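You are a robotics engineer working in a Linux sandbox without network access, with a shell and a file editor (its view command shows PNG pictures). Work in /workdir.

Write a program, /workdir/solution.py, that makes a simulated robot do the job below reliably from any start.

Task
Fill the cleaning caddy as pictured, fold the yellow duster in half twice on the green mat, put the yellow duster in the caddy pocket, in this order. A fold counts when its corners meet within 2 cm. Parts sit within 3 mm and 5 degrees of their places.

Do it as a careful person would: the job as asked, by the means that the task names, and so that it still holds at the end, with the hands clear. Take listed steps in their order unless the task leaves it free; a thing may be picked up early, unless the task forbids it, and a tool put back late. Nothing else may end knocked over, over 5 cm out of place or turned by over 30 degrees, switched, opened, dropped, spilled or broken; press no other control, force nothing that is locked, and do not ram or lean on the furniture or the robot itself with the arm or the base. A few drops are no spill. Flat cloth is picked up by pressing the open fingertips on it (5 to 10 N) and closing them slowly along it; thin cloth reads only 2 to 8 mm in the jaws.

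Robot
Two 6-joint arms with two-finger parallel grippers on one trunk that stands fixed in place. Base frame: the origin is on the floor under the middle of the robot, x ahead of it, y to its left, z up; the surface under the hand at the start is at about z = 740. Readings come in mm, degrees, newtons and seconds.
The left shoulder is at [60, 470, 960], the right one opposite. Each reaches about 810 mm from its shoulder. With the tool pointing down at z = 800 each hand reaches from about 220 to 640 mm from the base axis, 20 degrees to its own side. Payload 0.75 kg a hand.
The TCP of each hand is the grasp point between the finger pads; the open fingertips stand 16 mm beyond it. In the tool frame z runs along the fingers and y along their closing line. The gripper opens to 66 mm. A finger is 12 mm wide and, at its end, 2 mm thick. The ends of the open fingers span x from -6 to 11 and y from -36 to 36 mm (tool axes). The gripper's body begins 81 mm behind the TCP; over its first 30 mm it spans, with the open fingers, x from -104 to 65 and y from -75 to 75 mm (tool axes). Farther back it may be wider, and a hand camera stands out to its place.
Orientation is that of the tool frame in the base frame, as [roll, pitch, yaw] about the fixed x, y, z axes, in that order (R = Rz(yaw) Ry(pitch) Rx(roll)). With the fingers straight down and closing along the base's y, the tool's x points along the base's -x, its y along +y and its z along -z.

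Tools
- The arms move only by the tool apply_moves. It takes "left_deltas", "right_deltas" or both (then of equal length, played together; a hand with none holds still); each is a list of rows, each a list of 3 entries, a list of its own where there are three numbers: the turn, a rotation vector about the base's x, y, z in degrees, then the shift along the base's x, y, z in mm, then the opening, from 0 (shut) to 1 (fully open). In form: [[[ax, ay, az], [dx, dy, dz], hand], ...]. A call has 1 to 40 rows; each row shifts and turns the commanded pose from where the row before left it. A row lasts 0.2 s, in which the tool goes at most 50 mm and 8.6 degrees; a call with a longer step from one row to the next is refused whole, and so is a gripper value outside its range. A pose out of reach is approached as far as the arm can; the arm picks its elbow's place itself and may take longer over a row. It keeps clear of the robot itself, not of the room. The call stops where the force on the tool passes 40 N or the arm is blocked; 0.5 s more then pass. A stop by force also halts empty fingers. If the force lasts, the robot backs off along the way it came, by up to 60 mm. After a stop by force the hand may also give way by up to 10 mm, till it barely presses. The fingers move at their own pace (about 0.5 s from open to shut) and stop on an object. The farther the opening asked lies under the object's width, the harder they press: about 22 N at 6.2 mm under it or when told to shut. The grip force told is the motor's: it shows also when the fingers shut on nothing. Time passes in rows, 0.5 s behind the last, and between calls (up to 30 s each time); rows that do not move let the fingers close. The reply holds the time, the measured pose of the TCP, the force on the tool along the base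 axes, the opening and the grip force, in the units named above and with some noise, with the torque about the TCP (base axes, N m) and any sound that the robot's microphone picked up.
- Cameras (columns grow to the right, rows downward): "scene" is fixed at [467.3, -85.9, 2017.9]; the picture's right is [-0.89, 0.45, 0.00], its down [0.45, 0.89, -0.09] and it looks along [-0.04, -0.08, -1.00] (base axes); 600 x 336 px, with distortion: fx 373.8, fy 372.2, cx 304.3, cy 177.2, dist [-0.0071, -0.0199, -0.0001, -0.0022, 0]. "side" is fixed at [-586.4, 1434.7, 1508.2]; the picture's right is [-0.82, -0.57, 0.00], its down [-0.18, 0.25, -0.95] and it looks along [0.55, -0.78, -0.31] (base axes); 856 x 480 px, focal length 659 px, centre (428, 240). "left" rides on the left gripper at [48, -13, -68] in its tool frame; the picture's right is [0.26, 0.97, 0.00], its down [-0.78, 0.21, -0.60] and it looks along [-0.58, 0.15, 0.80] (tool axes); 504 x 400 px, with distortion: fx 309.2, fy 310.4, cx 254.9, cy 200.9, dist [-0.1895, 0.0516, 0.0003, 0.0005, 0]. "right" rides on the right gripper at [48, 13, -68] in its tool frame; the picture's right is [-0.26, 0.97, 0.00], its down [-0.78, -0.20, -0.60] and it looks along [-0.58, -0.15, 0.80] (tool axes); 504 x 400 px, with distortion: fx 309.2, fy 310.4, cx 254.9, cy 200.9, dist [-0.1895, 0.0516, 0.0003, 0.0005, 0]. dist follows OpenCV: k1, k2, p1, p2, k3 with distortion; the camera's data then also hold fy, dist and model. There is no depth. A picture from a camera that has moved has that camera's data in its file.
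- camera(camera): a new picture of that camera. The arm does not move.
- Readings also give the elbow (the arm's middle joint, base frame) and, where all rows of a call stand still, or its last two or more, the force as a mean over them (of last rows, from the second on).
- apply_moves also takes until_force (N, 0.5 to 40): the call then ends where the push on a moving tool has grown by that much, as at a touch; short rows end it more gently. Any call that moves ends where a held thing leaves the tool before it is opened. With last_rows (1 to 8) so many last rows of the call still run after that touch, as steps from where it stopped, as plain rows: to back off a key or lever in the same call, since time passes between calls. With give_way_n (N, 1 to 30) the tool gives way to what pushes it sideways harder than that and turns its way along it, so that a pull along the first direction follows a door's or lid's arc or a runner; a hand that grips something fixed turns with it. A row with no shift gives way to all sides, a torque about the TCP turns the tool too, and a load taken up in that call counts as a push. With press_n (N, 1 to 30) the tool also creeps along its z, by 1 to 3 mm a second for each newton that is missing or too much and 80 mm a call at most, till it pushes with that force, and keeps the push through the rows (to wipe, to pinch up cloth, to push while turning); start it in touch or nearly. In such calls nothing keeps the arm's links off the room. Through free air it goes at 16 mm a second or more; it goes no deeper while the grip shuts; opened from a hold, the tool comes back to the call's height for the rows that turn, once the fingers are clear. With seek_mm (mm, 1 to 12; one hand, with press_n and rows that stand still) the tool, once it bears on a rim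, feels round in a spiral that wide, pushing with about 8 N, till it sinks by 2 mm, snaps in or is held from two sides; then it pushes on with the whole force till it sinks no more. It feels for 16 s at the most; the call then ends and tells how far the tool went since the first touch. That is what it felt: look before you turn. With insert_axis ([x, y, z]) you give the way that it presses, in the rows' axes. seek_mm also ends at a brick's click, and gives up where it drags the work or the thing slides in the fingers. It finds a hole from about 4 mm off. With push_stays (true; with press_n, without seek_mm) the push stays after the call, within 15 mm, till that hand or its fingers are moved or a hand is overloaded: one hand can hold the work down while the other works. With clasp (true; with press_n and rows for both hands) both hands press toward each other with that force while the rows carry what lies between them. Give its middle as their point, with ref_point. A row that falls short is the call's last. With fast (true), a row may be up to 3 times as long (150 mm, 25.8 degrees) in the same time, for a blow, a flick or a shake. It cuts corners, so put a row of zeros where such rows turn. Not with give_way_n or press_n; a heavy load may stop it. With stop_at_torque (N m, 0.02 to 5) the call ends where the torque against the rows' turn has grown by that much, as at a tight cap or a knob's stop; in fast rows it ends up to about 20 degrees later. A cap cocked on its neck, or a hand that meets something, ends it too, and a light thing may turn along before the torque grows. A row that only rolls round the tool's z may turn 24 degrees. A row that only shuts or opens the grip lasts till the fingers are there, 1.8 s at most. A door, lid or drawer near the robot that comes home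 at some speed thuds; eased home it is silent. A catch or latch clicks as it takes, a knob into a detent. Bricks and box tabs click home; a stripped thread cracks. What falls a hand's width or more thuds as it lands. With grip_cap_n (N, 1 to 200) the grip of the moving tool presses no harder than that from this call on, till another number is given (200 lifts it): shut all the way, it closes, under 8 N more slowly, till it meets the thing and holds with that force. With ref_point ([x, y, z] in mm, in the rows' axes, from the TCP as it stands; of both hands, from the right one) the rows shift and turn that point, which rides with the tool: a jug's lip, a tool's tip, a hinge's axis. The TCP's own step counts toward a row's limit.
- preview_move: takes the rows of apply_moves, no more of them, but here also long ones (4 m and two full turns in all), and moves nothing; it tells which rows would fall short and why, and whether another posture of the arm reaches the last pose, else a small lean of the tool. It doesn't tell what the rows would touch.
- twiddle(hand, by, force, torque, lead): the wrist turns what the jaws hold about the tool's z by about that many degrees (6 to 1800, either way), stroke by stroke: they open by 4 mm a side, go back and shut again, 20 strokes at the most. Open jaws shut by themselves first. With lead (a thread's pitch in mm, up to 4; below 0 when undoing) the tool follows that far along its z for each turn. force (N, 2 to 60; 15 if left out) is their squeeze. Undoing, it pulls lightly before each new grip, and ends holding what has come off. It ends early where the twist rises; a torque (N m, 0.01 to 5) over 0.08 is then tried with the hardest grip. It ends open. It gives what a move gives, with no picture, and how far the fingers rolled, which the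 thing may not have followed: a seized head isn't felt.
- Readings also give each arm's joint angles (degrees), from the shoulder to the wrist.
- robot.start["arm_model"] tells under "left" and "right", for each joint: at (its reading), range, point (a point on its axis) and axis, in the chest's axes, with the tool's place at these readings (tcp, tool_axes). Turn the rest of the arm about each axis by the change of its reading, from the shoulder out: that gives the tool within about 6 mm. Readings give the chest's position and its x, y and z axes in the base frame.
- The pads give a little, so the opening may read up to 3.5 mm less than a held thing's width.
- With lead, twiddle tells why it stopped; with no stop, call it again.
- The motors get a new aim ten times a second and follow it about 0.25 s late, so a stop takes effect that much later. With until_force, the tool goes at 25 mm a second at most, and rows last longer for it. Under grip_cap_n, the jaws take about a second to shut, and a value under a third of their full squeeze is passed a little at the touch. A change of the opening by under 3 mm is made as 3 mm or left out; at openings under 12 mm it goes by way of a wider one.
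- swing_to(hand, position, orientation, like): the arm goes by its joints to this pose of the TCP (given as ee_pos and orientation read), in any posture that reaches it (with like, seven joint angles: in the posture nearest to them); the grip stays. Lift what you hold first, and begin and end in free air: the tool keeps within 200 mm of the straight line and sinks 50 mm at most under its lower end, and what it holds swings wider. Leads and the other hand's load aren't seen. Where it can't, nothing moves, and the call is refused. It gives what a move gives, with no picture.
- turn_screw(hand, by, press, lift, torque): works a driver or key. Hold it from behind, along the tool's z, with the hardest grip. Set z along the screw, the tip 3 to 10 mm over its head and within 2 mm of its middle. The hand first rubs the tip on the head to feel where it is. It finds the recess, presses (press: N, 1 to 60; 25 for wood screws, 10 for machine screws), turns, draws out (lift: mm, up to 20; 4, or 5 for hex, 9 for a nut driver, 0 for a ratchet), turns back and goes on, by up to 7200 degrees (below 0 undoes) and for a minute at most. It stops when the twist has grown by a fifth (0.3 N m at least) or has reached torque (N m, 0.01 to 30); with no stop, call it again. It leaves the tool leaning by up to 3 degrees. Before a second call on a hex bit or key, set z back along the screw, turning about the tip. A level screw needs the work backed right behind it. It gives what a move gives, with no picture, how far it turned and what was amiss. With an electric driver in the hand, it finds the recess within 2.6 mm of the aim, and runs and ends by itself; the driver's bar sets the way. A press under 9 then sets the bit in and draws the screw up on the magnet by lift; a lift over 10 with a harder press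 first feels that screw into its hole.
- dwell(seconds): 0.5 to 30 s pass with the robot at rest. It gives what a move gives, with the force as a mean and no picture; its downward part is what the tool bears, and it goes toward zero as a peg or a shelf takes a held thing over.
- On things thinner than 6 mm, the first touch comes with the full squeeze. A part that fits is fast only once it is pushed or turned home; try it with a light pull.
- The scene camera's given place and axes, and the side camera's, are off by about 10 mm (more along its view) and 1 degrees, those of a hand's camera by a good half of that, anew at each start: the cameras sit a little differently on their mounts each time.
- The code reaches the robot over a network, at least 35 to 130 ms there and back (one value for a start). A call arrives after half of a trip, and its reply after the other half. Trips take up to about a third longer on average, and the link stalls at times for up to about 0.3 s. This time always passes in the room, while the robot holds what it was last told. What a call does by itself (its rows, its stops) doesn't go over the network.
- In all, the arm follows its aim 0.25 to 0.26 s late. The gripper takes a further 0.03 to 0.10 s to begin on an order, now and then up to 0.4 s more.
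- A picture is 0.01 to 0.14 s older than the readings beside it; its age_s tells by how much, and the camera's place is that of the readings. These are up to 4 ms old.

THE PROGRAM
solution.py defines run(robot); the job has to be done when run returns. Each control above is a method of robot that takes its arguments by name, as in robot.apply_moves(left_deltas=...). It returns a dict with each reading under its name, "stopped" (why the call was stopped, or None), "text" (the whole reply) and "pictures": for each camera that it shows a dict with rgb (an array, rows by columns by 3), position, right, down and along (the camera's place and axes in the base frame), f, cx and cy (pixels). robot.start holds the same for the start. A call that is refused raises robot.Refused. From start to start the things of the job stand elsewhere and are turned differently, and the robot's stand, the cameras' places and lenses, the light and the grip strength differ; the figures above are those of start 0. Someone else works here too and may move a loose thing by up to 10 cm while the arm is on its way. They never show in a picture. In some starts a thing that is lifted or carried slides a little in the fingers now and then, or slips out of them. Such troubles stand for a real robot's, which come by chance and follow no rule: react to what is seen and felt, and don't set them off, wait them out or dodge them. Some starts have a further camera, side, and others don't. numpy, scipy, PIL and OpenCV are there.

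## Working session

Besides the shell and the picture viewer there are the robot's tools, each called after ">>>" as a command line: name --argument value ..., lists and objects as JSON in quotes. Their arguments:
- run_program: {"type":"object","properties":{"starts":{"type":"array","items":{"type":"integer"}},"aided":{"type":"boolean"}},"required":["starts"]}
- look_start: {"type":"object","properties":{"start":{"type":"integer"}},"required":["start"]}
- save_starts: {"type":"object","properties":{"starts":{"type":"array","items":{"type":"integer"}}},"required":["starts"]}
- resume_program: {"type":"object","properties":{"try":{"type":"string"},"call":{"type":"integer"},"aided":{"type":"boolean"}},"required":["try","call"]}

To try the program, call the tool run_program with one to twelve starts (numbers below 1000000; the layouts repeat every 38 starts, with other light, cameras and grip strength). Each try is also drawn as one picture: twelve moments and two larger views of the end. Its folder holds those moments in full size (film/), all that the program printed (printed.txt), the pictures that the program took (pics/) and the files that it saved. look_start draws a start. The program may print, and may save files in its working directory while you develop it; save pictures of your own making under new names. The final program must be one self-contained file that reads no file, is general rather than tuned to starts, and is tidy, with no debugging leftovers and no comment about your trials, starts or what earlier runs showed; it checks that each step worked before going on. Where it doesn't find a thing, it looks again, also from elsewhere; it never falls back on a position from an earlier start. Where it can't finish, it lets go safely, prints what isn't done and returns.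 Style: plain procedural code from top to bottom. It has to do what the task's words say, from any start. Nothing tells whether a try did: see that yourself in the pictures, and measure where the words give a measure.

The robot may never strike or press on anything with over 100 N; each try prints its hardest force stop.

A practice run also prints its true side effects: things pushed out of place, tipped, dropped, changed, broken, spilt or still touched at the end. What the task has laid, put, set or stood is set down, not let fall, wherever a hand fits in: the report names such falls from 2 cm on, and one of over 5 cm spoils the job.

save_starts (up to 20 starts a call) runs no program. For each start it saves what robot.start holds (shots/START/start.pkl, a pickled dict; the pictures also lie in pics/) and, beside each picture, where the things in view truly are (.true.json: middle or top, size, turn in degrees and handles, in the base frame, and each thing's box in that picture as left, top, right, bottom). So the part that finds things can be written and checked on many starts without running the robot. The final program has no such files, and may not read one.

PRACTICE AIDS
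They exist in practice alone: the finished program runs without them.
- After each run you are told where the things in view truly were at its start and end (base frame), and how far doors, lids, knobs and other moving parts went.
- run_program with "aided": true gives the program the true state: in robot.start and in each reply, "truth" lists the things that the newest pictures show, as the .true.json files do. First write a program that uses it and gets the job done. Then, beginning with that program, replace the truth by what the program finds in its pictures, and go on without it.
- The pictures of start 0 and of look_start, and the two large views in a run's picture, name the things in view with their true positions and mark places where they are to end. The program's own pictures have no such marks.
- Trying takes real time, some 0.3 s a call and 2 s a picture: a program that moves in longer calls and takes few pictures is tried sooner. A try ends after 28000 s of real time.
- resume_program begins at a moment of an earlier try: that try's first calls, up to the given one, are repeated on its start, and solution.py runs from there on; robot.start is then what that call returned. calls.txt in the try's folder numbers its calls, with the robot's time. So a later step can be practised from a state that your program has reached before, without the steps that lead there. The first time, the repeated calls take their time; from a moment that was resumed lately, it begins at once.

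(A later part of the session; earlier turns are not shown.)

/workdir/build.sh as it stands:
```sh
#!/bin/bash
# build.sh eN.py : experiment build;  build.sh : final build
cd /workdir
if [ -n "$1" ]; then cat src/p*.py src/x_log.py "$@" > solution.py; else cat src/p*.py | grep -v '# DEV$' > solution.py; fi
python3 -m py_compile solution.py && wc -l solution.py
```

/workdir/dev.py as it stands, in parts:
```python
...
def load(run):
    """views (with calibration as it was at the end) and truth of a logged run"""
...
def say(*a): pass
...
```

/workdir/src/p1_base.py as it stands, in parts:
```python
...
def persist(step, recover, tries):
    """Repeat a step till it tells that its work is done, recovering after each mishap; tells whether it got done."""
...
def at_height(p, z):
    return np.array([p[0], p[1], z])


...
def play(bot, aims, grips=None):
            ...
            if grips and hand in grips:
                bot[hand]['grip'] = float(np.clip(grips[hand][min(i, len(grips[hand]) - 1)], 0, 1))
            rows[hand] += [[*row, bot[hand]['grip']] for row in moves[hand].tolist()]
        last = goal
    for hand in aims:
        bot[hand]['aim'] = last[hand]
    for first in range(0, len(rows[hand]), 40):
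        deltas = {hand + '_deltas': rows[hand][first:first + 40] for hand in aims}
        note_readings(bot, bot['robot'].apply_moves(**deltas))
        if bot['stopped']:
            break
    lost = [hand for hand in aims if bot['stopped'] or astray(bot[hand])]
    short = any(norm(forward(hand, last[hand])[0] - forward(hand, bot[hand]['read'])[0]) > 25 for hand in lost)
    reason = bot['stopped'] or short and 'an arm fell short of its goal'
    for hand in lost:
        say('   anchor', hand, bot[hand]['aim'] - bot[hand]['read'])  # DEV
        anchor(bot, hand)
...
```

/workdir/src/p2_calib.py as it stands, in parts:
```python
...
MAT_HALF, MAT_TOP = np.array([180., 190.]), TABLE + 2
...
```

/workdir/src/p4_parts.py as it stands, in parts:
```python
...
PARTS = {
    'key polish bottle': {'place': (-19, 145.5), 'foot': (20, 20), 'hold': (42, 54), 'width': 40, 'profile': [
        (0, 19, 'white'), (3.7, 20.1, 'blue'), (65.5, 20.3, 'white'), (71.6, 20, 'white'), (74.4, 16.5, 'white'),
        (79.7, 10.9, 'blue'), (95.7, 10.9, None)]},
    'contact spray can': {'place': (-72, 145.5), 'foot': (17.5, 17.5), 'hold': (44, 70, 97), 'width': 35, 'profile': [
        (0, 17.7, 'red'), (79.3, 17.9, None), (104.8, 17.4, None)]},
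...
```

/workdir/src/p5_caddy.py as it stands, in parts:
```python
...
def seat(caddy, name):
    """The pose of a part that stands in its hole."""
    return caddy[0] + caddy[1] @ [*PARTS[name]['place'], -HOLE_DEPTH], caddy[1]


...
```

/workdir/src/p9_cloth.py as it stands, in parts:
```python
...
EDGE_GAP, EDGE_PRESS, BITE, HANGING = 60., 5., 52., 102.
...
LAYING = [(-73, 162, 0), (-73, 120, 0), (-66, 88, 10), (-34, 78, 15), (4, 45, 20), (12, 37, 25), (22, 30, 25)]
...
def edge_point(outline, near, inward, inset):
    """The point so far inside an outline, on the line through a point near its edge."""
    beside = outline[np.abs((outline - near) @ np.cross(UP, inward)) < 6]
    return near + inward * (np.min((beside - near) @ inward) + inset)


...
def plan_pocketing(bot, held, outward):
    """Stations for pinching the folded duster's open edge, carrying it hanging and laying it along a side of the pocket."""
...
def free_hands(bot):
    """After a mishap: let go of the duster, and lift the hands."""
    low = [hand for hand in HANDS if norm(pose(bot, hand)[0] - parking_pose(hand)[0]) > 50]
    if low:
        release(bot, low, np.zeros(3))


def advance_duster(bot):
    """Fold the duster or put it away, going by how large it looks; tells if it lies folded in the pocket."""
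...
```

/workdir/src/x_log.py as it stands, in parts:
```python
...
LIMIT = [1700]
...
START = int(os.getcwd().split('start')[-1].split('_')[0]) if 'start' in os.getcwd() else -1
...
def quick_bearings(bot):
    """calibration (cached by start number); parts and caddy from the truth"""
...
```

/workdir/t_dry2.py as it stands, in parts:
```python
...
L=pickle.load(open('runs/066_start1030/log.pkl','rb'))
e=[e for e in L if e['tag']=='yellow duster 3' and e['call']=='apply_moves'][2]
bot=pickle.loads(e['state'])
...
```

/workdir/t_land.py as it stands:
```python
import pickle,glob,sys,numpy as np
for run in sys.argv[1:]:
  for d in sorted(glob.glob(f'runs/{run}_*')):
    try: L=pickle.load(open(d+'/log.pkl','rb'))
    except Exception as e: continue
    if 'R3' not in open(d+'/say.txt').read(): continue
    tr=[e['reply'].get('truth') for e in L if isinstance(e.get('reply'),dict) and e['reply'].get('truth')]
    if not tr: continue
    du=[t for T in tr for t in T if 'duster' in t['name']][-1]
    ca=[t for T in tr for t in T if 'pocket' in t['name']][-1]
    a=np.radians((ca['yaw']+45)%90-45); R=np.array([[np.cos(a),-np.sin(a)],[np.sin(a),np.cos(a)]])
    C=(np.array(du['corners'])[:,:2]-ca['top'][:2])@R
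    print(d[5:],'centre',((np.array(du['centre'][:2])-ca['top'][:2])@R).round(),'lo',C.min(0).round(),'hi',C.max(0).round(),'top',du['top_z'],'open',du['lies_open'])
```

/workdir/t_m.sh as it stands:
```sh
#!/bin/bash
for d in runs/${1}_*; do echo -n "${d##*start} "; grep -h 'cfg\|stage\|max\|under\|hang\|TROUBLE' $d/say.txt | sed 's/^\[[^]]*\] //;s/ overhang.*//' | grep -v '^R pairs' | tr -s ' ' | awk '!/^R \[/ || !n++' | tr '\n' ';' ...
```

```bash
cd /workdir; grep -n "^def obstacles" -A24 src/p*.py | cut -c1-190; grep -n "^def clearance" -A14 src/p*.py | cut -c1-190; grep -n "^POCKET" src/p*.py
```

```text
src/p6_plan.py:10:def obstacles(bot, but=None):
src/p6_plan.py-11-    parts = [s for name, where in bot['parts'].items() if name != but for s in part_solids(name, *where)]
src/p6_plan.py-12-    return furniture(bot) + caddy_solids(bot['caddy']) + parts
src/p6_plan.py-13-
src/p6_plan.py-14-
src/p6_plan.py-15-@cache
src/p6_plan.py-16-def grips_on(name):
src/p6_plan.py-17-    """Ways to hold a part: the tool's pose in the part's frame, the width between the pads, and a cost.
src/p6_plan.py-18-
src/p6_plan.py-19-    A box is best held near the end that faces the hand's camera. Taken askew, it turns as the pads close.
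src/p6_plan.py-20-    A part at the end of the arm's reach is taken with the very fingertips.
src/p6_plan.py-21-    """
src/p6_plan.py-22-    part, found = PARTS[name], []
src/p6_plan.py-23-    length, width = part['size'][:2] if 'size' in part else (0, part['width'])
src/p6_plan.py-24-    best = min(0, 25 - length / 2)
src/p6_plan.py-25-    sides = [(0, width, offset, abs(offset - best) / 12) for offset in {best, 0, min(0, 14 - length / 2), -best}]
src/p6_plan.py-26-    sides += [(0, width, min(0, 14 - length / 2) - short, extra) for short, extra in ((8, 3.5), (13, LAST_RESORT))]
src/p6_plan.py-27-    if 'size' in part:
src/p6_plan.py-28-        sides += [(skew, width, best, abs(skew) / 4) for skew in (-35, -20, 20, 35)]
src/p6_plan.py-29-        sides += [(90, length, 0, 1)] * (length < FULL_OPENING - 10)
src/p6_plan.py-30-    for towards, width, offset, extra in sides:
src/p6_plan.py-31-        for tilt in (-30, -15, 0, 10, 20, 30, 40, 46, 51, 55, 59, 64, 90) if extra < LAST_RESORT else (55, 59, 64):
src/p6_plan.py-32-            for height in part['hold']:
src/p6_plan.py-33-                R = tool_frame(towards, tilt)
src/p6_plan.py-34-                p = np.array([offset, 0, height]) - R @ PAD
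src/p3_room.py:55:def clearance(hand, p, R, gap, solids, load=()):
src/p3_room.py-56-    points = np.concatenate([finger_points(gap), BODY[hand], np.reshape(load, (-1, 3))])
src/p3_room.py-57-    return distance_to(solids, p + points @ R.T).min()
src/p3_room.py-58-
src/p3_room.py-59-
src/p3_room.py-60-def path_clearance(hand, path, gap, solids, load=()):
src/p3_room.py-61-    points = np.concatenate([finger_points(gap), BODY[hand], np.reshape(load, (-1, 3))])
src/p3_room.py-62-    return distance_to(solids, np.array([p + points @ R.T for p, R in (forward(hand, q) for q in path)])).min()
src/p3_room.py-63-
src/p3_room.py-64-
src/p3_room.py-65-def raised(hand, p, R, z):
src/p3_room.py-66-    """The pose lifted to a height, and drawn towards the shoulder as far as the arm's reach demands."""
src/p3_room.py-67-    p = at_height(p, max(p[2], z))
src/p3_room.py-68-    for _ in range(40):
src/p3_room.py-69-        if inverse(hand, p, R)[2] >= JOINT_LOW[2] - 1:
src/p5_caddy.py:7:POCKET, POCKET_HALF = np.array([0., -73.5, -HOLE_DEPTH]), 94.
```

```bash
cd /workdir; grep -n "^def caddy_solids" -A10 src/p*.py | cut -c1-190; cat > e49.py <<'E'


def experiment(bot):
    LIMIT[0] = 400
    k = STARTS.index(START) % 2
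    LAYING[4:] = [[(4, 45, 20), (15, 31, 25), (24, 20, 25)], [(4, 45, 20), (17, 27, 15), (25, 12, 12)]][k]
    quick_bearings(bot)
    say('cfg', k)
    persist(lambda: advance_duster(bot), lambda: free_hands(bot), 4)


STARTS = [154, 168, 170, 9, 1026, 1028, 1032, 1057, 1013, 1020, 1030, 1029]
E
./build.sh e49.py; python3 - <<'E'
from dev import *
import pickle,time
for s in (168,1026,1029):
    L=pickle.load(open(f'runs/069_start{s}/log.pkl','rb'))
    e=[e for e in L if e['tag']=='yellow duster 3' and e['call']=='apply_moves'][0]
    bot=pickle.loads(e['state']); du=bot['duster']; out=du['left']
    bot['parts']={n:seat(bot['caddy'],n) for n in PARTS}
    held=at_height(edge_point(du['outline'],du['corners'][[0,3]].mean(0),-out,BITE),MAT_TOP+3)
    import solution
    for lay in [[(4, 45, 20), (15, 31, 25), (24, 20, 25)], [(4, 45, 20), (17, 27, 15), (25, 12, 12)]]:
        plan_pocketing.__globals__['LAYING'][4:]=lay
        try: print(s,plan_pocketing(bot,held,out)['right'][-1].round())
        except Exception as x: print(s,'FAIL',x)
E
```

```text
src/p5_caddy.py:19:def caddy_solids(caddy):
src/p5_caddy.py-20-    p, R = caddy
src/p5_caddy.py-21-    return [solid(p + R @ [x, y, -13], [dx, dy, 13], R)
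src/p5_caddy.py-22-            for x, y, dx, dy in ((0, 97, 100, 76.5), (-97, 0, 3, 173.5), (97, 0, 3, 173.5), (0, -170.5, 100, 3))]
src/p5_caddy.py-23-
src/p5_caddy.py-24-
src/p5_caddy.py-25-def caddy_edges(eye, filled):
src/p5_caddy.py-26-    """The rims of the empty holes, the colour tags, and those sides of the top whose flank an eye doesn't see."""
src/p5_caddy.py-27-    edges = [edge for edge in rectangle(0, 0, 0, CADDY_HALF, 8) if np.cross(edge[1][0], UP) @ (eye - edge[0][0]) < 0]
src/p5_caddy.py-28-    for name, part in PARTS.items():
src/p5_caddy.py-29-        (x, y), half = part['place'], hole_half(part)
2249 solution.py
168 [ 720. -469.  766.   93.   20.   24.    0.]
168 [ 720. -468.  758.   93.   12.   24.    0.]
1026 [ 424. -503.  766.   88.   25.    0.    0.]
1026 [ 424. -502.  758.   88.   12.    0.    0.]
1029 [ 535. -417.  766.  103.   25.    0.    0.]
1029 [ 535. -416.  758.  103.   12.    0.    0.]
```

>>> run_program --starts '[154,168,170,9,1026,1028,1032,1057,1013,1020,1030,1029]' --aided true

```text
start 154: the program ran to its end; ended at 171 s after 51 calls; force stops 0; side effects: none; picture: runs/070_start154/film.png
truly, at the start (base frame, mm): cleaning caddy middle [475.0, -413.0, 753.0], turned 97.0 degrees; contact spray can middle [777.0, 230.0, 792.0], turned 134.0 degrees; key polish bottle middle [531.0, 404.0, 788.0], turned -45.0 degrees; swab tube middle [747.0, 389.0, 782.0], turned 0.0 degrees; key brush middle [536.0, 268.0, 786.0], turned 174.0 degrees; head cleaner bottle middle [594.0, 229.0, 775.0], turned -6.0 degrees; fader grease pot middle [611.0, 324.0, 763.0], turned 71.0 degrees; dust blower middle [357.0, 399.0, 794.0], turned 70.0 degrees; cleaning cassette box middle [460.0, 236.0, 773.0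], turned -110.0 degrees; screen wipes pack middle [439.0, 324.0, 770.0], turned 158.0 degrees; yellow duster middle [511.0, -36.0, 743.0], its own corners [[354.0, 98.0, 743.0], [376.0, -182.0, 744.0], [659.0, -165.0, 743.0], [637.0, 115.0, 743.0]], 100% lying open; green mat top [510.0, -35.0, 742.0], turned -90.0 degrees; caddy pocket top [548.0, -404.0, 746.0], turned 97.0 degrees; yellow patch plug middle [393.0, 684.0, 745.0], turned -177.0 degrees; yellow patch plug middle [437.0, 684.0, 745.0], turned -176.0 degrees; yellow patch lead middle [415.0, 587.0, 742.0]
truly, at the end (base frame, mm): cleaning caddy middle [475.0, -413.0, 753.0], turned 97.0 degrees; contact spray can middle [777.0, 230.0, 792.0], turned 134.0 degrees; key polish bottle middle [531.0, 404.0, 788.0], turned -45.0 degrees; swab tube middle [747.0, 389.0, 782.0], turned 0.0 degrees; key brush middle [536.0, 268.0, 786.0], turned 174.0 degrees; head cleaner bottle middle [594.0, 229.0, 775.0], turned -6.0 degrees; fader grease pot middle [611.0, 324.0, 763.0], turned 71.0 degrees; dust blower middle [357.0, 399.0, 794.0], turned 70.0 degrees; cleaning cassette box middle [460.0, 236.0, 773.0], turned -110.0 degrees; screen wipes pack middle [439.0, 324.0, 770.0], turned 158.0 degrees; yellow duster middle [548.0, -410.0, 755.0], its own corners [[509.0, -340.0, 748.0], [492.0, -338.0, 761.0], [491.0, -336.0, 750.0], [495.0, -340.0, 747.0]], 25% lying open; green mat top [510.0, -35.0, 742.0], turned -90.0 degrees; caddy pocket top [548.0, -404.0, 746.0], turned 97.0 degrees; yellow patch plug middle [393.0, 684.0, 745.0], turned -177.0 degrees; yellow patch lead middle [415.0, 587.0, 742.0]; yellow patch plug middle [437.0, 684.0, 745.0], turned -176.0 degrees

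start 168: the program ran to its end; ended at 168 s after 46 calls; force stops 0; side effects: none; picture: runs/070_start168/film.png
truly, at the start (base frame, mm): cleaning caddy middle [643.0, -500.0, 753.0], turned 93.0 degrees; contact spray can middle [596.0, 102.0, 792.0], turned -62.0 degrees; key polish bottle middle [652.0, 298.0, 788.0], turned 128.0 degrees; swab tube middle [688.0, 204.0, 782.0], turned -22.0 degrees; key brush middle [485.0, 140.0, 786.0], turned -177.0 degrees; head cleaner bottle middle [680.0, 138.0, 775.0], turned 133.0 degrees; fader grease pot middle [395.0, 326.0, 763.0], turned 31.0 degrees; dust blower middle [574.0, 210.0, 794.0], turned -172.0 degrees; cleaning cassette box middle [422.0, 219.0, 773.0], turned -88.0 degrees; screen wipes pack middle [417.0, 117.0, 770.0], turned 65.0 degrees; yellow duster middle [511.0, -136.0, 743.0], its own corners [[354.0, -2.0, 743.0], [376.0, -282.0, 744.0], [659.0, -265.0, 743.0], [637.0, 15.0, 743.0]], 100% lying open; green mat top [510.0, -135.0, 742.0], turned -90.0 degrees; caddy pocket top [716.0, -496.0, 746.0], turned 93.0 degrees; yellow patch plug middle [393.0, 584.0, 745.0], turned -177.0 degrees; yellow patch plug middle [437.0, 584.0, 745.0], turned -176.0 degrees; modular synth middle [540.0, 755.0, 772.0], turned -90.0 degrees
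truly, at the end (base frame, mm): cleaning caddy middle [643.0, -500.0, 753.0], turned 93.0 degrees; contact spray can middle [596.0, 102.0, 792.0], turned -62.0 degrees; key polish bottle middle [652.0, 298.0, 788.0], turned 128.0 degrees; swab tube middle [688.0, 204.0, 782.0], turned -22.0 degrees; key brush middle [485.0, 140.0, 786.0], turned -177.0 degrees; head cleaner bottle middle [680.0, 138.0, 775.0], turned 133.0 degrees; fader grease pot middle [395.0, 326.0, 763.0], turned 31.0 degrees; dust blower middle [574.0, 210.0, 794.0], turned -172.0 degrees; cleaning cassette box middle [422.0, 219.0, 773.0], turned -88.0 degrees; screen wipes pack middle [417.0, 117.0, 770.0], turned 65.0 degrees; yellow duster middle [729.0, -497.0, 754.0], its own corners [[676.0, -443.0, 748.0], [655.0, -441.0, 760.0], [658.0, -440.0, 751.0], [663.0, -443.0, 750.0]], 26% lying open; green mat top [510.0, -135.0, 742.0], turned -90.0 degrees; caddy pocket top [716.0, -496.0, 746.0], turned 93.0 degrees; yellow patch plug middle [393.0, 584.0, 745.0], turned -177.0 degrees; yellow patch plug middle [437.0, 584.0, 745.0], turned -176.0 degrees; yellow patch lead middle [415.0, 487.0, 742.0]

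start 170: the program ran to its end; ended at 157 s after 44 calls; force stops 0; side effects: none; picture: runs/070_start170/film.png
truly, at the start (base frame, mm): cleaning caddy middle [494.0, -403.0, 754.0], turned -173.0 degrees; contact spray can middle [699.0, 207.0, 792.0], turned -84.0 degrees; key polish bottle middle [694.0, 271.0, 788.0], turned -34.0 degrees; swab tube middle [631.0, 362.0, 782.0], turned -159.0 degrees; key brush middle [514.0, 349.0, 786.0], turned -107.0 degrees; head cleaner bottle middle [459.0, 350.0, 775.0], turned -42.0 degrees; fader grease pot middle [371.0, 222.0, 763.0], turned 136.0 degrees; dust blower middle [486.0, 217.0, 794.0], turned -28.0 degrees; cleaning cassette box middle [312.0, 327.0, 773.0], turned -48.0 degrees; screen wipes pack middle [600.0, 292.0, 770.0], turned 99.0 degrees; yellow duster middle [461.0, -36.0, 743.0], its own corners [[304.0, 98.0, 743.0], [326.0, -182.0, 744.0], [609.0, -165.0, 743.0], [587.0, 115.0, 743.0]], 100% lying open; green mat top [460.0, -35.0, 742.0], turned -90.0 degrees; caddy pocket top [485.0, -330.0, 747.0], turned -173.0 degrees; caddy leaflet middle [745.0, -44.0, 873.0], turned -91.0 degrees; orange patch lead middle [455.0, 512.0, 742.0]; purple patch lead middle [545.0, 512.0, 742.0]
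truly, at the end (base frame, mm): cleaning caddy middle [494.0, -403.0, 754.0], turned -173.0 degrees; contact spray can middle [699.0, 207.0, 792.0], turned -84.0 degrees; key polish bottle middle [694.0, 271.0, 788.0], turned -34.0 degrees; swab tube middle [631.0, 362.0, 782.0], turned -159.0 degrees; key brush middle [514.0, 349.0, 786.0], turned -107.0 degrees; head cleaner bottle middle [459.0, 350.0, 775.0], turned -42.0 degrees; fader grease pot middle [371.0, 222.0, 763.0], turned 136.0 degrees; dust blower middle [486.0, 217.0, 794.0], turned -28.0 degrees; cleaning cassette box middle [312.0, 327.0, 773.0], turned -48.0 degrees; screen wipes pack middle [600.0, 292.0, 770.0], turned 99.0 degrees; yellow duster middle [485.0, -332.0, 755.0], its own corners [[442.0, -262.0, 749.0], [426.0, -265.0, 756.0], [421.0, -265.0, 749.0], [425.0, -269.0, 749.0]], 26% lying open; green mat top [460.0, -35.0, 742.0], turned -90.0 degrees; caddy pocket top [485.0, -330.0, 747.0], turned -173.0 degrees; yellow patch plug middle [343.0, 684.0, 745.0], turned -177.0 degrees; yellow patch lead middle [365.0, 587.0, 742.0]; yellow patch plug middle [387.0, 684.0, 745.0], turned -176.0 degrees

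start 9: the program ran to its end; ended at 161 s after 50 calls; force stops 0; side effects: none; picture: runs/070_start9/film.png
truly, at the start (base frame, mm): cleaning caddy middle [548.0, -442.0, 753.0], turned 100.0 degrees; contact spray can middle [321.0, 179.0, 792.0], turned 97.0 degrees; key polish bottle middle [556.0, 334.0, 788.0], turned 69.0 degrees; swab tube middle [721.0, 346.0, 782.0], turned -73.0 degrees; key brush middle [720.0, 283.0, 786.0], turned -155.0 degrees; head cleaner bottle middle [601.0, 258.0, 775.0], turned 149.0 degrees; fader grease pot middle [306.0, 303.0, 763.0], turned 7.0 degrees; dust blower middle [519.0, 171.0, 794.0], turned -111.0 degrees; cleaning cassette box middle [453.0, 266.0, 773.0], turned -44.0 degrees; screen wipes pack middle [298.0, 122.0, 771.0], turned -138.0 degrees; yellow duster middle [438.0, -76.0, 743.0], its own corners [[281.0, 58.0, 743.0], [303.0, -223.0, 744.0], [587.0, -204.0, 743.0], [564.0, 76.0, 743.0]], 100% lying open; green mat top [460.0, -85.0, 742.0], turned -90.0 degrees; caddy pocket top [621.0, -429.0, 746.0], turned 100.0 degrees; yellow patch plug middle [343.0, 634.0, 745.0], turned -177.0 degrees; yellow patch plug middle [387.0, 634.0, 745.0], turned -176.0 degrees; modular synth middle [490.0, 805.0, 772.0], turned -90.0 degrees
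truly, at the end (base frame, mm): cleaning caddy middle [548.0, -442.0, 753.0], turned 100.0 degrees; contact spray can middle [321.0, 179.0, 792.0], turned 97.0 degrees; key polish bottle middle [556.0, 334.0, 788.0], turned 69.0 degrees; swab tube middle [721.0, 346.0, 782.0], turned -73.0 degrees; key brush middle [720.0, 283.0, 786.0], turned -155.0 degrees; head cleaner bottle middle [601.0, 258.0, 775.0], turned 149.0 degrees; fader grease pot middle [306.0, 303.0, 763.0], turned 7.0 degrees; dust blower middle [519.0, 171.0, 794.0], turned -111.0 degrees; cleaning cassette box middle [453.0, 266.0, 773.0], turned -44.0 degrees; screen wipes pack middle [298.0, 122.0, 771.0], turned -138.0 degrees; yellow duster middle [622.0, -432.0, 754.0], its own corners [[564.0, -386.0, 752.0], [552.0, -389.0, 766.0], [554.0, -371.0, 747.0], [561.0, -373.0, 747.0]], 26% lying open; green mat top [460.0, -85.0, 742.0], turned -90.0 degrees; caddy pocket top [621.0, -429.0, 746.0], turned 100.0 degrees; yellow patch plug middle [343.0, 634.0, 745.0], turned -177.0 degrees; yellow patch plug middle [387.0, 634.0, 745.0], turned -176.0 degrees; yellow patch lead middle [365.0, 537.0, 742.0]

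start 1026: the program ran to its end; ended at 170 s after 46 calls; force stops 0; side effects: none; picture: runs/070_start1026/film.png
truly, at the start (base frame, mm): cleaning caddy middle [496.0, -529.0, 753.0], turned -92.0 degrees; contact spray can middle [306.0, 272.0, 792.0], turned -56.0 degrees; key polish bottle middle [548.0, 134.0, 788.0], turned 142.0 degrees; swab tube middle [579.0, 216.0, 782.0], turned -48.0 degrees; key brush middle [475.0, 73.0, 786.0], turned -59.0 degrees; head cleaner bottle middle [617.0, 140.0, 775.0], turned -5.0 degrees; fader grease pot middle [309.0, 60.0, 763.0], turned -157.0 degrees; dust blower middle [489.0, 254.0, 794.0], turned -165.0 degrees; cleaning cassette box middle [459.0, 160.0, 773.0], turned -109.0 degrees; screen wipes pack middle [415.0, 66.0, 770.0], turned -98.0 degrees; yellow duster middle [414.0, -217.0, 743.0], its own corners [[252.0, -90.0, 743.0], [285.0, -369.0, 744.0], [567.0, -340.0, 743.0], [534.0, -61.0, 743.0]], 100% lying open; green mat top [410.0, -185.0, 742.0], turned -90.0 degrees; caddy pocket top [423.0, -527.0, 746.0], turned -92.0 degrees; modular synth middle [440.0, 705.0, 772.0], turned -90.0 degrees; yellow patch plug middle [337.0, 534.0, 745.0], turned -176.0 degrees; yellow patch plug middle [293.0, 534.0, 745.0], turned -177.0 degrees
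truly, at the end (base frame, mm): cleaning caddy middle [496.0, -529.0, 753.0], turned -92.0 degrees; contact spray can middle [306.0, 272.0, 792.0], turned -56.0 degrees; key polish bottle middle [548.0, 134.0, 788.0], turned 142.0 degrees; swab tube middle [579.0, 216.0, 782.0], turned -48.0 degrees; key brush middle [475.0, 73.0, 786.0], turned -59.0 degrees; head cleaner bottle middle [617.0, 140.0, 775.0], turned -5.0 degrees; fader grease pot middle [309.0, 60.0, 763.0], turned -157.0 degrees; dust blower middle [489.0, 254.0, 794.0], turned -165.0 degrees; cleaning cassette box middle [459.0, 160.0, 773.0], turned -109.0 degrees; screen wipes pack middle [420.0, 98.0, 770.0], turned -94.0 degrees; yellow duster middle [424.0, -528.0, 755.0], its own corners [[396.0, -459.0, 747.0], [384.0, -447.0, 758.0], [379.0, -445.0, 753.0], [384.0, -451.0, 752.0]], 26% lying open; green mat top [410.0, -185.0, 742.0], turned -90.0 degrees; caddy pocket top [423.0, -527.0, 746.0], turned -92.0 degrees; yellow patch plug middle [293.0, 534.0, 745.0], turned -177.0 degrees; yellow patch plug middle [337.0, 534.0, 745.0], turned -176.0 degrees; modular synth middle [440.0, 705.0, 772.0], turned -90.0 degrees

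start 1028: the program ran to its end; ended at 160 s after 48 calls; force stops 0; side effects: none; picture: runs/070_start1028/film.png
truly, at the start (base frame, mm): cleaning caddy middle [475.0, -413.0, 753.0], turned 97.0 degrees; contact spray can middle [777.0, 230.0, 792.0], turned 134.0 degrees; key polish bottle middle [531.0, 404.0, 788.0], turned -45.0 degrees; swab tube middle [747.0, 389.0, 782.0], turned 0.0 degrees; key brush middle [536.0, 268.0, 786.0], turned 174.0 degrees; head cleaner bottle middle [594.0, 229.0, 775.0], turned -6.0 degrees; fader grease pot middle [611.0, 324.0, 763.0], turned 71.0 degrees; dust blower middle [357.0, 399.0, 794.0], turned 70.0 degrees; cleaning cassette box middle [460.0, 236.0, 773.0], turned -110.0 degrees; screen wipes pack middle [439.0, 324.0, 770.0], turned 158.0 degrees; yellow duster middle [511.0, -36.0, 743.0], its own corners [[354.0, 98.0, 743.0], [376.0, -182.0, 744.0], [659.0, -165.0, 743.0], [637.0, 115.0, 743.0]], 100% lying open; green mat top [510.0, -35.0, 742.0], turned -90.0 degrees; caddy pocket top [548.0, -404.0, 746.0], turned 97.0 degrees; orange patch lead middle [505.0, 512.0, 742.0]
truly, at the end (base frame, mm): cleaning caddy middle [475.0, -413.0, 753.0], turned 97.0 degrees; contact spray can middle [777.0, 230.0, 792.0], turned 134.0 degrees; key polish bottle middle [531.0, 404.0, 788.0], turned -45.0 degrees; swab tube middle [747.0, 389.0, 782.0], turned 0.0 degrees; key brush middle [536.0, 268.0, 786.0], turned 174.0 degrees; head cleaner bottle middle [594.0, 229.0, 775.0], turned -6.0 degrees; fader grease pot middle [611.0, 324.0, 763.0], turned 71.0 degrees; dust blower middle [357.0, 399.0, 794.0], turned 70.0 degrees; cleaning cassette box middle [460.0,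 236.0, 773.0], turned -110.0 degrees; screen wipes pack middle [439.0, 324.0, 770.0], turned 158.0 degrees; yellow duster middle [552.0, -403.0, 754.0], its own corners [[488.0, -355.0, 747.0], [484.0, -341.0, 756.0], [480.0, -346.0, 751.0], [484.0, -350.0, 751.0]], 26% lying open; green mat top [510.0, -35.0, 742.0], turned -90.0 degrees; caddy pocket top [548.0, -404.0, 746.0], turned 97.0 degrees; yellow patch plug middle [393.0, 684.0, 745.0], turned -177.0 degrees; yellow patch lead middle [415.0, 587.0, 742.0]; yellow patch plug middle [437.0, 684.0, 745.0], turned -176.0 degrees

start 1032: the program ran to its end; ended at 163 s after 47 calls; force stops 0; side effects: none; picture: runs/070_start1032/film.png
truly, at the start (base frame, mm): cleaning caddy middle [464.0, -347.0, 753.0], turned -80.0 degrees; contact spray can middle [631.0, 370.0, 792.0], turned 12.0 degrees; key polish bottle middle [752.0, 305.0, 788.0], turned -61.0 degrees; swab tube middle [378.0, 331.0, 782.0], turned -53.0 degrees; key brush middle [497.0, 314.0, 786.0], turned -1.0 degrees; head cleaner bottle middle [391.0, 260.0, 775.0], turned -114.0 degrees; fader grease pot middle [303.0, 299.0, 763.0], turned 80.0 degrees; dust blower middle [585.0, 443.0, 794.0], turned -179.0 degrees; cleaning cassette box middle [438.0, 412.0, 773.0], turned -73.0 degrees; screen wipes pack middle [563.0, 325.0, 770.0], turned 84.0 degrees; yellow duster middle [449.0, 23.0, 743.0], its own corners [[302.0, 168.0, 743.0], [304.0, -113.0, 744.0], [587.0, -116.0, 743.0], [586.0, 164.0, 743.0]], 100% lying open; green mat top [460.0, 15.0, 742.0], turned -90.0 degrees; caddy pocket top [392.0, -360.0, 746.0], turned -80.0 degrees; orange patch lead middle [455.0, 562.0, 742.0]
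truly, at the end (base frame, mm): cleaning caddy middle [464.0, -347.0, 753.0], turned -80.0 degrees; contact spray can middle [631.0, 370.0, 792.0], turned 12.0 degrees; key polish bottle middle [752.0, 305.0, 788.0], turned -61.0 degrees; swab tube middle [378.0, 331.0, 782.0], turned -53.0 degrees; key brush middle [497.0, 314.0, 786.0], turned -1.0 degrees; head cleaner bottle middle [391.0, 260.0, 775.0], turned -114.0 degrees; fader grease pot middle [303.0, 299.0, 763.0], turned 80.0 degrees; dust blower middle [585.0, 443.0, 794.0], turned -179.0 degrees; cleaning cassette box middle [438.0, 412.0, 773.0], turned -73.0 degrees; screen wipes pack middle [563.0, 325.0, 770.0], turned 84.0 degrees; yellow duster middle [395.0, -364.0, 755.0], its own corners [[339.0, -309.0, 747.0], [331.0, -296.0, 755.0], [327.0, -297.0, 747.0], [337.0, -302.0, 747.0]], 27% lying open; green mat top [460.0, 15.0, 742.0], turned -90.0 degrees; caddy pocket top [392.0, -360.0, 746.0], turned -80.0 degrees; yellow patch lead middle [365.0, 637.0, 742.0]; orange patch lead middle [455.0, 562.0, 742.0]; purple patch lead middle [545.0, 562.0, 742.0]

start 1057: the program ran to its end; ended at 160 s after 44 calls; force stops 0; side effects: none; picture: runs/070_start1057/film.png
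truly, at the start (base frame, mm): cleaning caddy middle [511.0, -458.0, 753.0], turned 96.0 degrees; contact spray can middle [779.0, 224.0, 792.0], turned 89.0 degrees; key polish bottle middle [489.0, 215.0, 788.0], turned 144.0 degrees; swab tube middle [568.0, 187.0, 782.0], turned -85.0 degrees; key brush middle [575.0, 259.0, 786.0], turned -2.0 degrees; head cleaner bottle middle [391.0, 282.0, 775.0], turned 164.0 degrees; fader grease pot middle [303.0, 208.0, 763.0], turned 132.0 degrees; dust blower middle [703.0, 348.0, 794.0], turned -127.0 degrees; cleaning cassette box middle [464.0, 359.0, 773.0], turned -106.0 degrees; screen wipes pack middle [409.0, 194.0, 770.0], turned -88.0 degrees; yellow duster middle [444.0, -20.0, 743.0], its own corners [[287.0, 114.0, 743.0], [309.0, -166.0, 744.0], [592.0, -149.0, 743.0], [570.0, 131.0, 743.0]], 100% lying open; green mat top [460.0, -35.0, 742.0], turned -90.0 degrees; caddy pocket top [584.0, -451.0, 746.0], turned 96.0 degrees; yellow patch plug middle [343.0, 684.0, 745.0], turned -177.0 degrees; yellow patch plug middle [387.0, 684.0, 745.0], turned -176.0 degrees; yellow patch lead middle [365.0, 587.0, 742.0]
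truly, at the end (base frame, mm): cleaning caddy middle [511.0, -458.0, 753.0], turned 96.0 degrees; contact spray can middle [779.0, 224.0, 792.0], turned 89.0 degrees; key polish bottle middle [489.0, 215.0, 788.0], turned 144.0 degrees; swab tube middle [568.0, 187.0, 782.0], turned -85.0 degrees; key brush middle [575.0, 259.0, 786.0], turned -2.0 degrees; head cleaner bottle middle [391.0, 282.0, 775.0], turned 164.0 degrees; fader grease pot middle [303.0, 208.0, 763.0], turned 132.0 degrees; dust blower middle [703.0, 348.0, 794.0], turned -127.0 degrees; cleaning cassette box middle [464.0, 359.0, 773.0], turned -106.0 degrees; screen wipes pack middle [409.0, 194.0, 770.0], turned -88.0 degrees; yellow duster middle [588.0, -451.0, 754.0], its own corners [[534.0, -385.0, 747.0], [526.0, -389.0, 766.0], [519.0, -387.0, 748.0], [524.0, -392.0, 749.0]], 26% lying open; green mat top [460.0, -35.0, 742.0], turned -90.0 degrees; caddy pocket top [584.0, -451.0, 746.0], turned 96.0 degrees; yellow patch plug middle [343.0, 684.0, 745.0], turned -177.0 degrees; yellow patch lead middle [365.0, 587.0, 742.0]; yellow patch plug middle [387.0, 684.0, 745.0], turned -176.0 degrees

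start 1013: the program ran to its end; ended at 162 s after 47 calls; force stops 0; side effects: none; picture: runs/070_start1013/film.png
truly, at the start (base frame, mm): cleaning caddy middle [457.0, -351.0, 753.0], turned -86.0 degrees; contact spray can middle [427.0, 279.0, 792.0], turned 131.0 degrees; key polish bottle middle [557.0, 435.0, 788.0], turned 116.0 degrees; swab tube middle [473.0, 352.0, 782.0], turned -149.0 degrees; key brush middle [659.0, 313.0, 786.0], turned -10.0 degrees; head cleaner bottle middle [732.0, 371.0, 775.0], turned -66.0 degrees; fader grease pot middle [599.0, 293.0, 763.0], turned -95.0 degrees; dust blower middle [498.0, 279.0, 794.0], turned -48.0 degrees; cleaning cassette box middle [350.0, 383.0, 773.0], turned -75.0 degrees; screen wipes pack middle [316.0, 279.0, 770.0], turned -15.0 degrees; yellow duster middle [448.0, -10.0, 743.0], its own corners [[298.0, 131.0, 743.0], [306.0, -150.0, 744.0], [590.0, -146.0, 743.0], [581.0, 135.0, 743.0]], 100% lying open; green mat top [460.0, 15.0, 742.0], turned -90.0 degrees; caddy pocket top [384.0, -356.0, 746.0], turned -86.0 degrees; orange patch lead middle [455.0, 562.0, 742.0]; purple patch lead middle [545.0, 562.0, 742.0]; caddy leaflet middle [744.0, 15.0, 873.0], turned -90.0 degrees
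truly, at the end (base frame, mm): cleaning caddy middle [457.0, -351.0, 753.0], turned -86.0 degrees; contact spray can middle [427.0, 279.0, 792.0], turned 131.0 degrees; key polish bottle middle [557.0, 435.0, 788.0], turned 116.0 degrees; swab tube middle [473.0, 352.0, 782.0], turned -149.0 degrees; key brush middle [659.0, 313.0, 786.0], turned -10.0 degrees; head cleaner bottle middle [732.0, 371.0, 775.0], turned -66.0 degrees; fader grease pot middle [599.0, 293.0, 763.0], turned -95.0 degrees; dust blower middle [498.0, 279.0, 794.0], turned -48.0 degrees; cleaning cassette box middle [350.0, 383.0, 773.0], turned -75.0 degrees; screen wipes pack middle [316.0, 279.0, 770.0], turned -15.0 degrees; yellow duster middle [386.0, -358.0, 756.0], its own corners [[342.0, -303.0, 747.0], [331.0, -287.0, 758.0], [334.0, -283.0, 747.0], [339.0, -284.0, 751.0]], 25% lying open; green mat top [460.0, 15.0, 742.0], turned -90.0 degrees; caddy pocket top [384.0, -356.0, 746.0], turned -86.0 degrees; yellow patch lead middle [365.0, 637.0, 742.0]; yellow patch plug middle [343.0, 734.0, 745.0], turned -177.0 degrees; yellow patch plug middle [387.0, 734.0, 745.0], turned -176.0 degrees

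start 1020: the program ran to its end; ended at 156 s after 45 calls; force stops 0; side effects: none; picture: runs/070_start1020/film.png
truly, at the start (base frame, mm): cleaning caddy middle [469.0, -414.0, 753.0], turned -69.0 degrees; contact spray can middle [512.0, 405.0, 792.0], turned 49.0 degrees; key polish bottle middle [549.0, 244.0, 788.0], turned -20.0 degrees; swab tube middle [291.0, 359.0, 782.0], turned -171.0 degrees; key brush middle [348.0, 298.0, 786.0], turned 113.0 degrees; head cleaner bottle middle [578.0, 183.0, 775.0], turned -117.0 degrees; fader grease pot middle [471.0, 219.0, 763.0], turned -130.0 degrees; dust blower middle [670.0, 279.0, 794.0], turned -149.0 degrees; cleaning cassette box middle [423.0, 338.0, 773.0], turned -114.0 degrees; screen wipes pack middle [601.0, 388.0, 770.0], turned 96.0 degrees; yellow duster middle [456.0, -16.0, 743.0], its own corners [[287.0, 103.0, 743.0], [336.0, -174.0, 744.0], [616.0, -130.0, 743.0], [567.0, 146.0, 743.0]], 100% lying open; green mat top [460.0, -35.0, 742.0], turned -90.0 degrees; caddy pocket top [401.0, -441.0, 746.0], turned -69.0 degrees; modular synth middle [490.0, 855.0, 772.0], turned -90.0 degrees; yellow patch plug middle [387.0, 684.0, 745.0], turned -176.0 degrees; yellow patch plug middle [343.0, 684.0, 745.0], turned -177.0 degrees
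truly, at the end (base frame, mm): cleaning caddy middle [469.0, -414.0, 753.0], turned -69.0 degrees; contact spray can middle [512.0, 405.0, 792.0], turned 49.0 degrees; key polish bottle middle [549.0, 244.0, 788.0], turned -20.0 degrees; swab tube middle [291.0, 359.0, 782.0], turned -171.0 degrees; key brush middle [348.0, 298.0, 786.0], turned 113.0 degrees; head cleaner bottle middle [578.0, 183.0, 775.0], turned -117.0 degrees; fader grease pot middle [471.0, 219.0, 763.0], turned -130.0 degrees; dust blower middle [670.0, 279.0, 794.0], turned -149.0 degrees; cleaning cassette box middle [423.0, 338.0, 773.0], turned -114.0 degrees; screen wipes pack middle [601.0, 388.0, 770.0], turned 96.0 degrees; yellow duster middle [405.0, -442.0, 754.0], its own corners [[335.0, -394.0, 747.0], [322.0, -399.0, 761.0], [319.0, -403.0, 751.0], [323.0, -406.0, 750.0]], 27% lying open; green mat top [460.0, -35.0, 742.0], turned -90.0 degrees; caddy pocket top [401.0, -441.0, 746.0], turned -69.0 degrees; yellow patch plug middle [343.0, 684.0, 745.0], turned -177.0 degrees; yellow patch lead middle [365.0, 587.0, 742.0]; yellow patch plug middle [387.0, 684.0, 745.0], turned -176.0 degrees

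start 1030: the program ran to its end; ended at 167 s after 52 calls; force stops 0; side effects: none; picture: runs/070_start1030/film.png
truly, at the start (base frame, mm): cleaning caddy middle [506.0, -346.0, 753.0], turned -80.0 degrees; contact spray can middle [547.0, 263.0, 792.0], turned 139.0 degrees; key polish bottle middle [698.0, 427.0, 788.0], turned -55.0 degrees; swab tube middle [631.0, 353.0, 782.0], turned -105.0 degrees; key brush middle [330.0, 244.0, 786.0], turned 56.0 degrees; head cleaner bottle middle [282.0, 333.0, 775.0], turned -39.0 degrees; fader grease pot middle [353.0, 305.0, 763.0], turned 107.0 degrees; dust blower middle [612.0, 463.0, 794.0], turned -40.0 degrees; cleaning cassette box middle [405.0, 398.0, 773.0], turned -111.0 degrees; screen wipes pack middle [467.0, 275.0, 770.0], turned 78.0 degrees; yellow duster middle [481.0, 18.0, 743.0], its own corners [[319.0, 145.0, 743.0], [352.0, -134.0, 744.0], [635.0, -105.0, 743.0], [601.0, 174.0, 743.0]], 100% lying open; green mat top [460.0, 15.0, 742.0], turned -90.0 degrees; caddy pocket top [434.0, -359.0, 746.0], turned -80.0 degrees; yellow patch plug middle [343.0, 734.0, 745.0], turned -177.0 degrees; yellow patch plug middle [387.0, 734.0, 745.0], turned -176.0 degrees; yellow patch lead middle [365.0, 637.0, 742.0]
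truly, at the end (base frame, mm): cleaning caddy middle [506.0, -346.0, 753.0], turned -80.0 degrees; contact spray can middle [547.0, 263.0, 792.0], turned 139.0 degrees; key polish bottle middle [698.0, 427.0, 788.0], turned -55.0 degrees; swab tube middle [631.0, 353.0, 782.0], turned -105.0 degrees; key brush middle [330.0, 244.0, 786.0], turned 56.0 degrees; head cleaner bottle middle [282.0, 333.0, 775.0], turned -39.0 degrees; fader grease pot middle [353.0, 305.0, 763.0], turned 107.0 degrees; dust blower middle [612.0, 463.0, 794.0], turned -40.0 degrees; cleaning cassette box middle [405.0, 398.0, 773.0], turned -111.0 degrees; screen wipes pack middle [467.0, 275.0, 770.0], turned 78.0 degrees; yellow duster middle [437.0, -363.0, 754.0], its own corners [[375.0, -322.0, 747.0], [370.0, -306.0, 751.0], [369.0, -295.0, 747.0], [375.0, -299.0, 747.0]], 26% lying open; green mat top [460.0, 15.0, 742.0], turned -90.0 degrees; caddy pocket top [434.0, -359.0, 746.0], turned -80.0 degrees; yellow patch lead middle [365.0, 637.0, 742.0]; yellow patch plug middle [387.0, 734.0, 745.0], turned -176.0 degrees; orange patch plug middle [433.0, 659.0, 745.0], turned -177.0 degrees

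start 1029: the program ran to its end; ended at 165 s after 49 calls; force stops 0; side effects: none; picture: runs/070_start1029/film.png
truly, at the start (base frame, mm): cleaning caddy middle [471.0, -455.0, 753.0], turned 103.0 degrees; contact spray can middle [559.0, 207.0, 792.0], turned -19.0 degrees; key polish bottle middle [347.0, 202.0, 788.0], turned 78.0 degrees; swab tube middle [651.0, 319.0, 782.0], turned 174.0 degrees; key brush middle [601.0, 141.0, 786.0], turned 38.0 degrees; head cleaner bottle middle [280.0, 218.0, 775.0], turned 117.0 degrees; fader grease pot middle [336.0, 336.0, 763.0], turned -179.0 degrees; dust blower middle [642.0, 230.0, 794.0], turned -72.0 degrees; cleaning cassette box middle [528.0, 308.0, 773.0], turned -57.0 degrees; screen wipes pack middle [411.0, 190.0, 770.0], turned -113.0 degrees; yellow duster middle [470.0, -66.0, 743.0], its own corners [[320.0, 75.0, 743.0], [328.0, -206.0, 744.0], [612.0, -202.0, 743.0], [603.0, 79.0, 743.0]], 100% lying open; green mat top [460.0, -85.0, 742.0], turned -90.0 degrees; caddy pocket top [543.0, -438.0, 746.0], turned 103.0 degrees; modular synth middle [490.0, 805.0, 772.0], turned -90.0 degrees; yellow patch plug middle [387.0, 634.0, 745.0], turned -176.0 degrees; yellow patch plug middle [343.0, 634.0, 745.0], turned -177.0 degrees
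truly, at the end (base frame, mm): cleaning caddy middle [471.0, -455.0, 753.0], turned 103.0 degrees; contact spray can middle [559.0, 207.0, 792.0], turned -19.0 degrees; key polish bottle middle [347.0, 202.0, 788.0], turned 78.0 degrees; swab tube middle [651.0, 319.0, 782.0], turned 174.0 degrees; key brush middle [601.0, 141.0, 786.0], turned 38.0 degrees; head cleaner bottle middle [280.0, 218.0, 775.0], turned 117.0 degrees; fader grease pot middle [336.0, 336.0, 763.0], turned -179.0 degrees; dust blower middle [642.0, 230.0, 794.0], turned -72.0 degrees; cleaning cassette box middle [528.0, 308.0, 773.0], turned -57.0 degrees; screen wipes pack middle [411.0, 190.0, 770.0], turned -113.0 degrees; yellow duster middle [544.0, -440.0, 754.0], its own corners [[489.0, -379.0, 747.0], [472.0, -388.0, 756.0], [470.0, -379.0, 749.0], [472.0, -384.0, 748.0]], 27% lying open; green mat top [460.0, -85.0, 742.0], turned -90.0 degrees; caddy pocket top [543.0, -438.0, 746.0], turned 103.0 degrees; yellow patch plug middle [343.0, 634.0, 745.0], turned -177.0 degrees; yellow patch plug middle [387.0, 634.0, 745.0], turned -176.0 degrees; yellow patch lead middle [365.0, 537.0, 742.0]
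```

```bash
cd /workdir; ./t_m.sh 070; python3 t_land.py 070
```

```text
1013 cfg 0;R [ 8 12 5] [-4 -3 -5] z749 max 13;under 1.00 [ 74. 104. 97. 82.] 4.2;hang [ 9. 26. 30. 19.] 4.2;pre [-8 3 18] [ 9 5 -20] z786 max 42;R3 [ 6 11 13] [18 18 14] z758 max 22;
1026 cfg 0;R [ 6 11 4] [-11 -5 -6] z753 max 14;under 1.00 [ 85. 111. 107. 98.] 4.3;hang [13. 30. 40. 26.] 4.3;pre [ 0 14 -13] [ 0 -14 -55] z812 max 73;R3 [14 21 15] [4 8 8] z758 max 23;
1030 cfg 0;R [ 7 11 3] [-5 -1 -3] z749 max 11;under 0.93 [ 79. 103. 111. 93.] 4.8;hang [12. 24. 30. 27.] 4.8;pre [-11 5 10] [15 11 -9] z786 max 36;R3 [-1 4 4] [23 27 16] z751 max 28;
1032 cfg 0;R [5 9 1] [-6 3 3] z749 max 10;under 1.00 [74. 98. 90. 85.] 3.9;hang [12. 30. 23. 17.] 3.9;pre [ 6 19 14] [-8 2 3] z784 max 23;R3 [ 2 12 8] [ 7 12 13] z755 max 17;
154 cfg 0;R [ 7 11 5] [-6 -2 -6] z749 max 12;under 1.00 [ 91. 114. 121. 94.] 4.4;hang [20. 32. 36. 26.] 4.4;pre [ 3 0 -16] [ 9 -10 -51] z812 max 69;R3 [14 18 17] [-2 1 -1] z761 max 21;
170 cfg 0;R [ 7 12 4] [-6 2 -2] z749 max 13;under 1.00 [ 79. 116. 92. 93.] 4.3;hang [11. 44. 20. 24.] 4.2;pre [ 3 11 15] [ 8 4 -1] z798 max 40;R3 [16 21 16] [-8 -5 -4] z756 max 21;
1020 cfg 1;R [ 8 12 6] [-7 -3 -7] z750 max 13;under 1.00 [72. 89. 88. 83.] 6.6;hang [ 2. 21. 19. 16.] 6.6;pre [21 29 21] [-7 -7 -3] z774 max 32;R3 [15 18 14] [-8 -4 -1] z761 max 20;
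1028 cfg 1;R [ 8 12 7] [-9 -5 -8] z750 max 13;under 1.00 [69. 91. 90. 84.] 6.6;hang [-0. 26. 25. 18.] 6.6;pre [4 7 3] [5 8 7] z780 max 26;R3 [3 7 3] [ 5 10 14] z756 max 17;
1029 cfg 1;R [ 9 12 6] [-3 2 -2] z749 max 13;under 1.00 [ 75. 108. 105. 89.] 4.7;hang [ 4. 25. 27. 18.] 4.6;pre [ 1 1 16] [ 5 -11 -29] z800 max 41;R3 [17 19 18] [-4 2 -8] z756 max 21;
1057 cfg 1;R [ 7 11 3] [-5 1 -2] z749 max 12;under 1.00 [ 84. 120. 91. 91.] 5.1;hang [12. 46. 20. 19.] 4.9;pre [ 0 8 -2] [ 5 8 -4] z802 max 36;R3 [10 15 8] [-7 -2 -4] z766 max 21;
168 cfg 1;R [ 9 12 7] [-5 -1 -6] z749 max 12;under 0.93 [ 79. 112. 109. 88.] 4.2;hang [-11. 18. 19. -3.] 4.2;pre [ 1 9 26] [ 10 0 -30] z783 max 50;R3 [13 18 21] [1 5 4] z760 max 24;
9 cfg 1;R [ 8 13 5] [-4 -1 -3] z749 max 13;under 1.00 [ 78. 103. 96. 88.] 4.5;hang [ 5. 31. 17. 14.] 4.2;pre [-5 8 7] [ 13 1 -37] z789 max 55;R3 [ 2 8 12] [13 16 -2] z766 max 26;
070_start1013 centre [ 2. -2.] lo [-84. -76.] hi [77. 76.] top 777.0 open 0.25
070_start1020 centre [ 3. -2.] lo [-73. -67.] hi [69. 67.] top 772.0 open 0.27
070_start1026 centre [ 1. -1.] lo [-86. -78.] hi [72. 80.] top 777.0 open 0.26
070_start1028 centre [4. 1.] lo [-72. -70.] hi [77. 66.] top 773.0 open 0.26
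070_start1029 centre [ 1. -2.] lo [-83. -73.] hi [67. 74.] top 787.0 open 0.27
070_start1030 centre [ 2. -4.] lo [-85. -77.] hi [71. 74.] top 774.0 open 0.26
070_start1032 centre [ 2. -4.] lo [-81. -76.] hi [72. 73.] top 773.0 open 0.27
070_start1057 centre [ 4. -0.] lo [-74. -68.] hi [68. 70.] top 774.0 open 0.26
070_start154 centre [-1. -6.] lo [-86. -81.] hi [75. 74.] top 780.0 open 0.25
070_start168 centre [13. -2.] lo [-58. -77.] hi [83. 67.] top 772.0 open 0.26
070_start170 centre [-0. -2.] lo [-83. -76.] hi [80. 72.] top 773.0 open 0.26
070_start9 centre [ 0. -3.] lo [-83. -76.] hi [73. 69.] top 774.0 open 0.26
```

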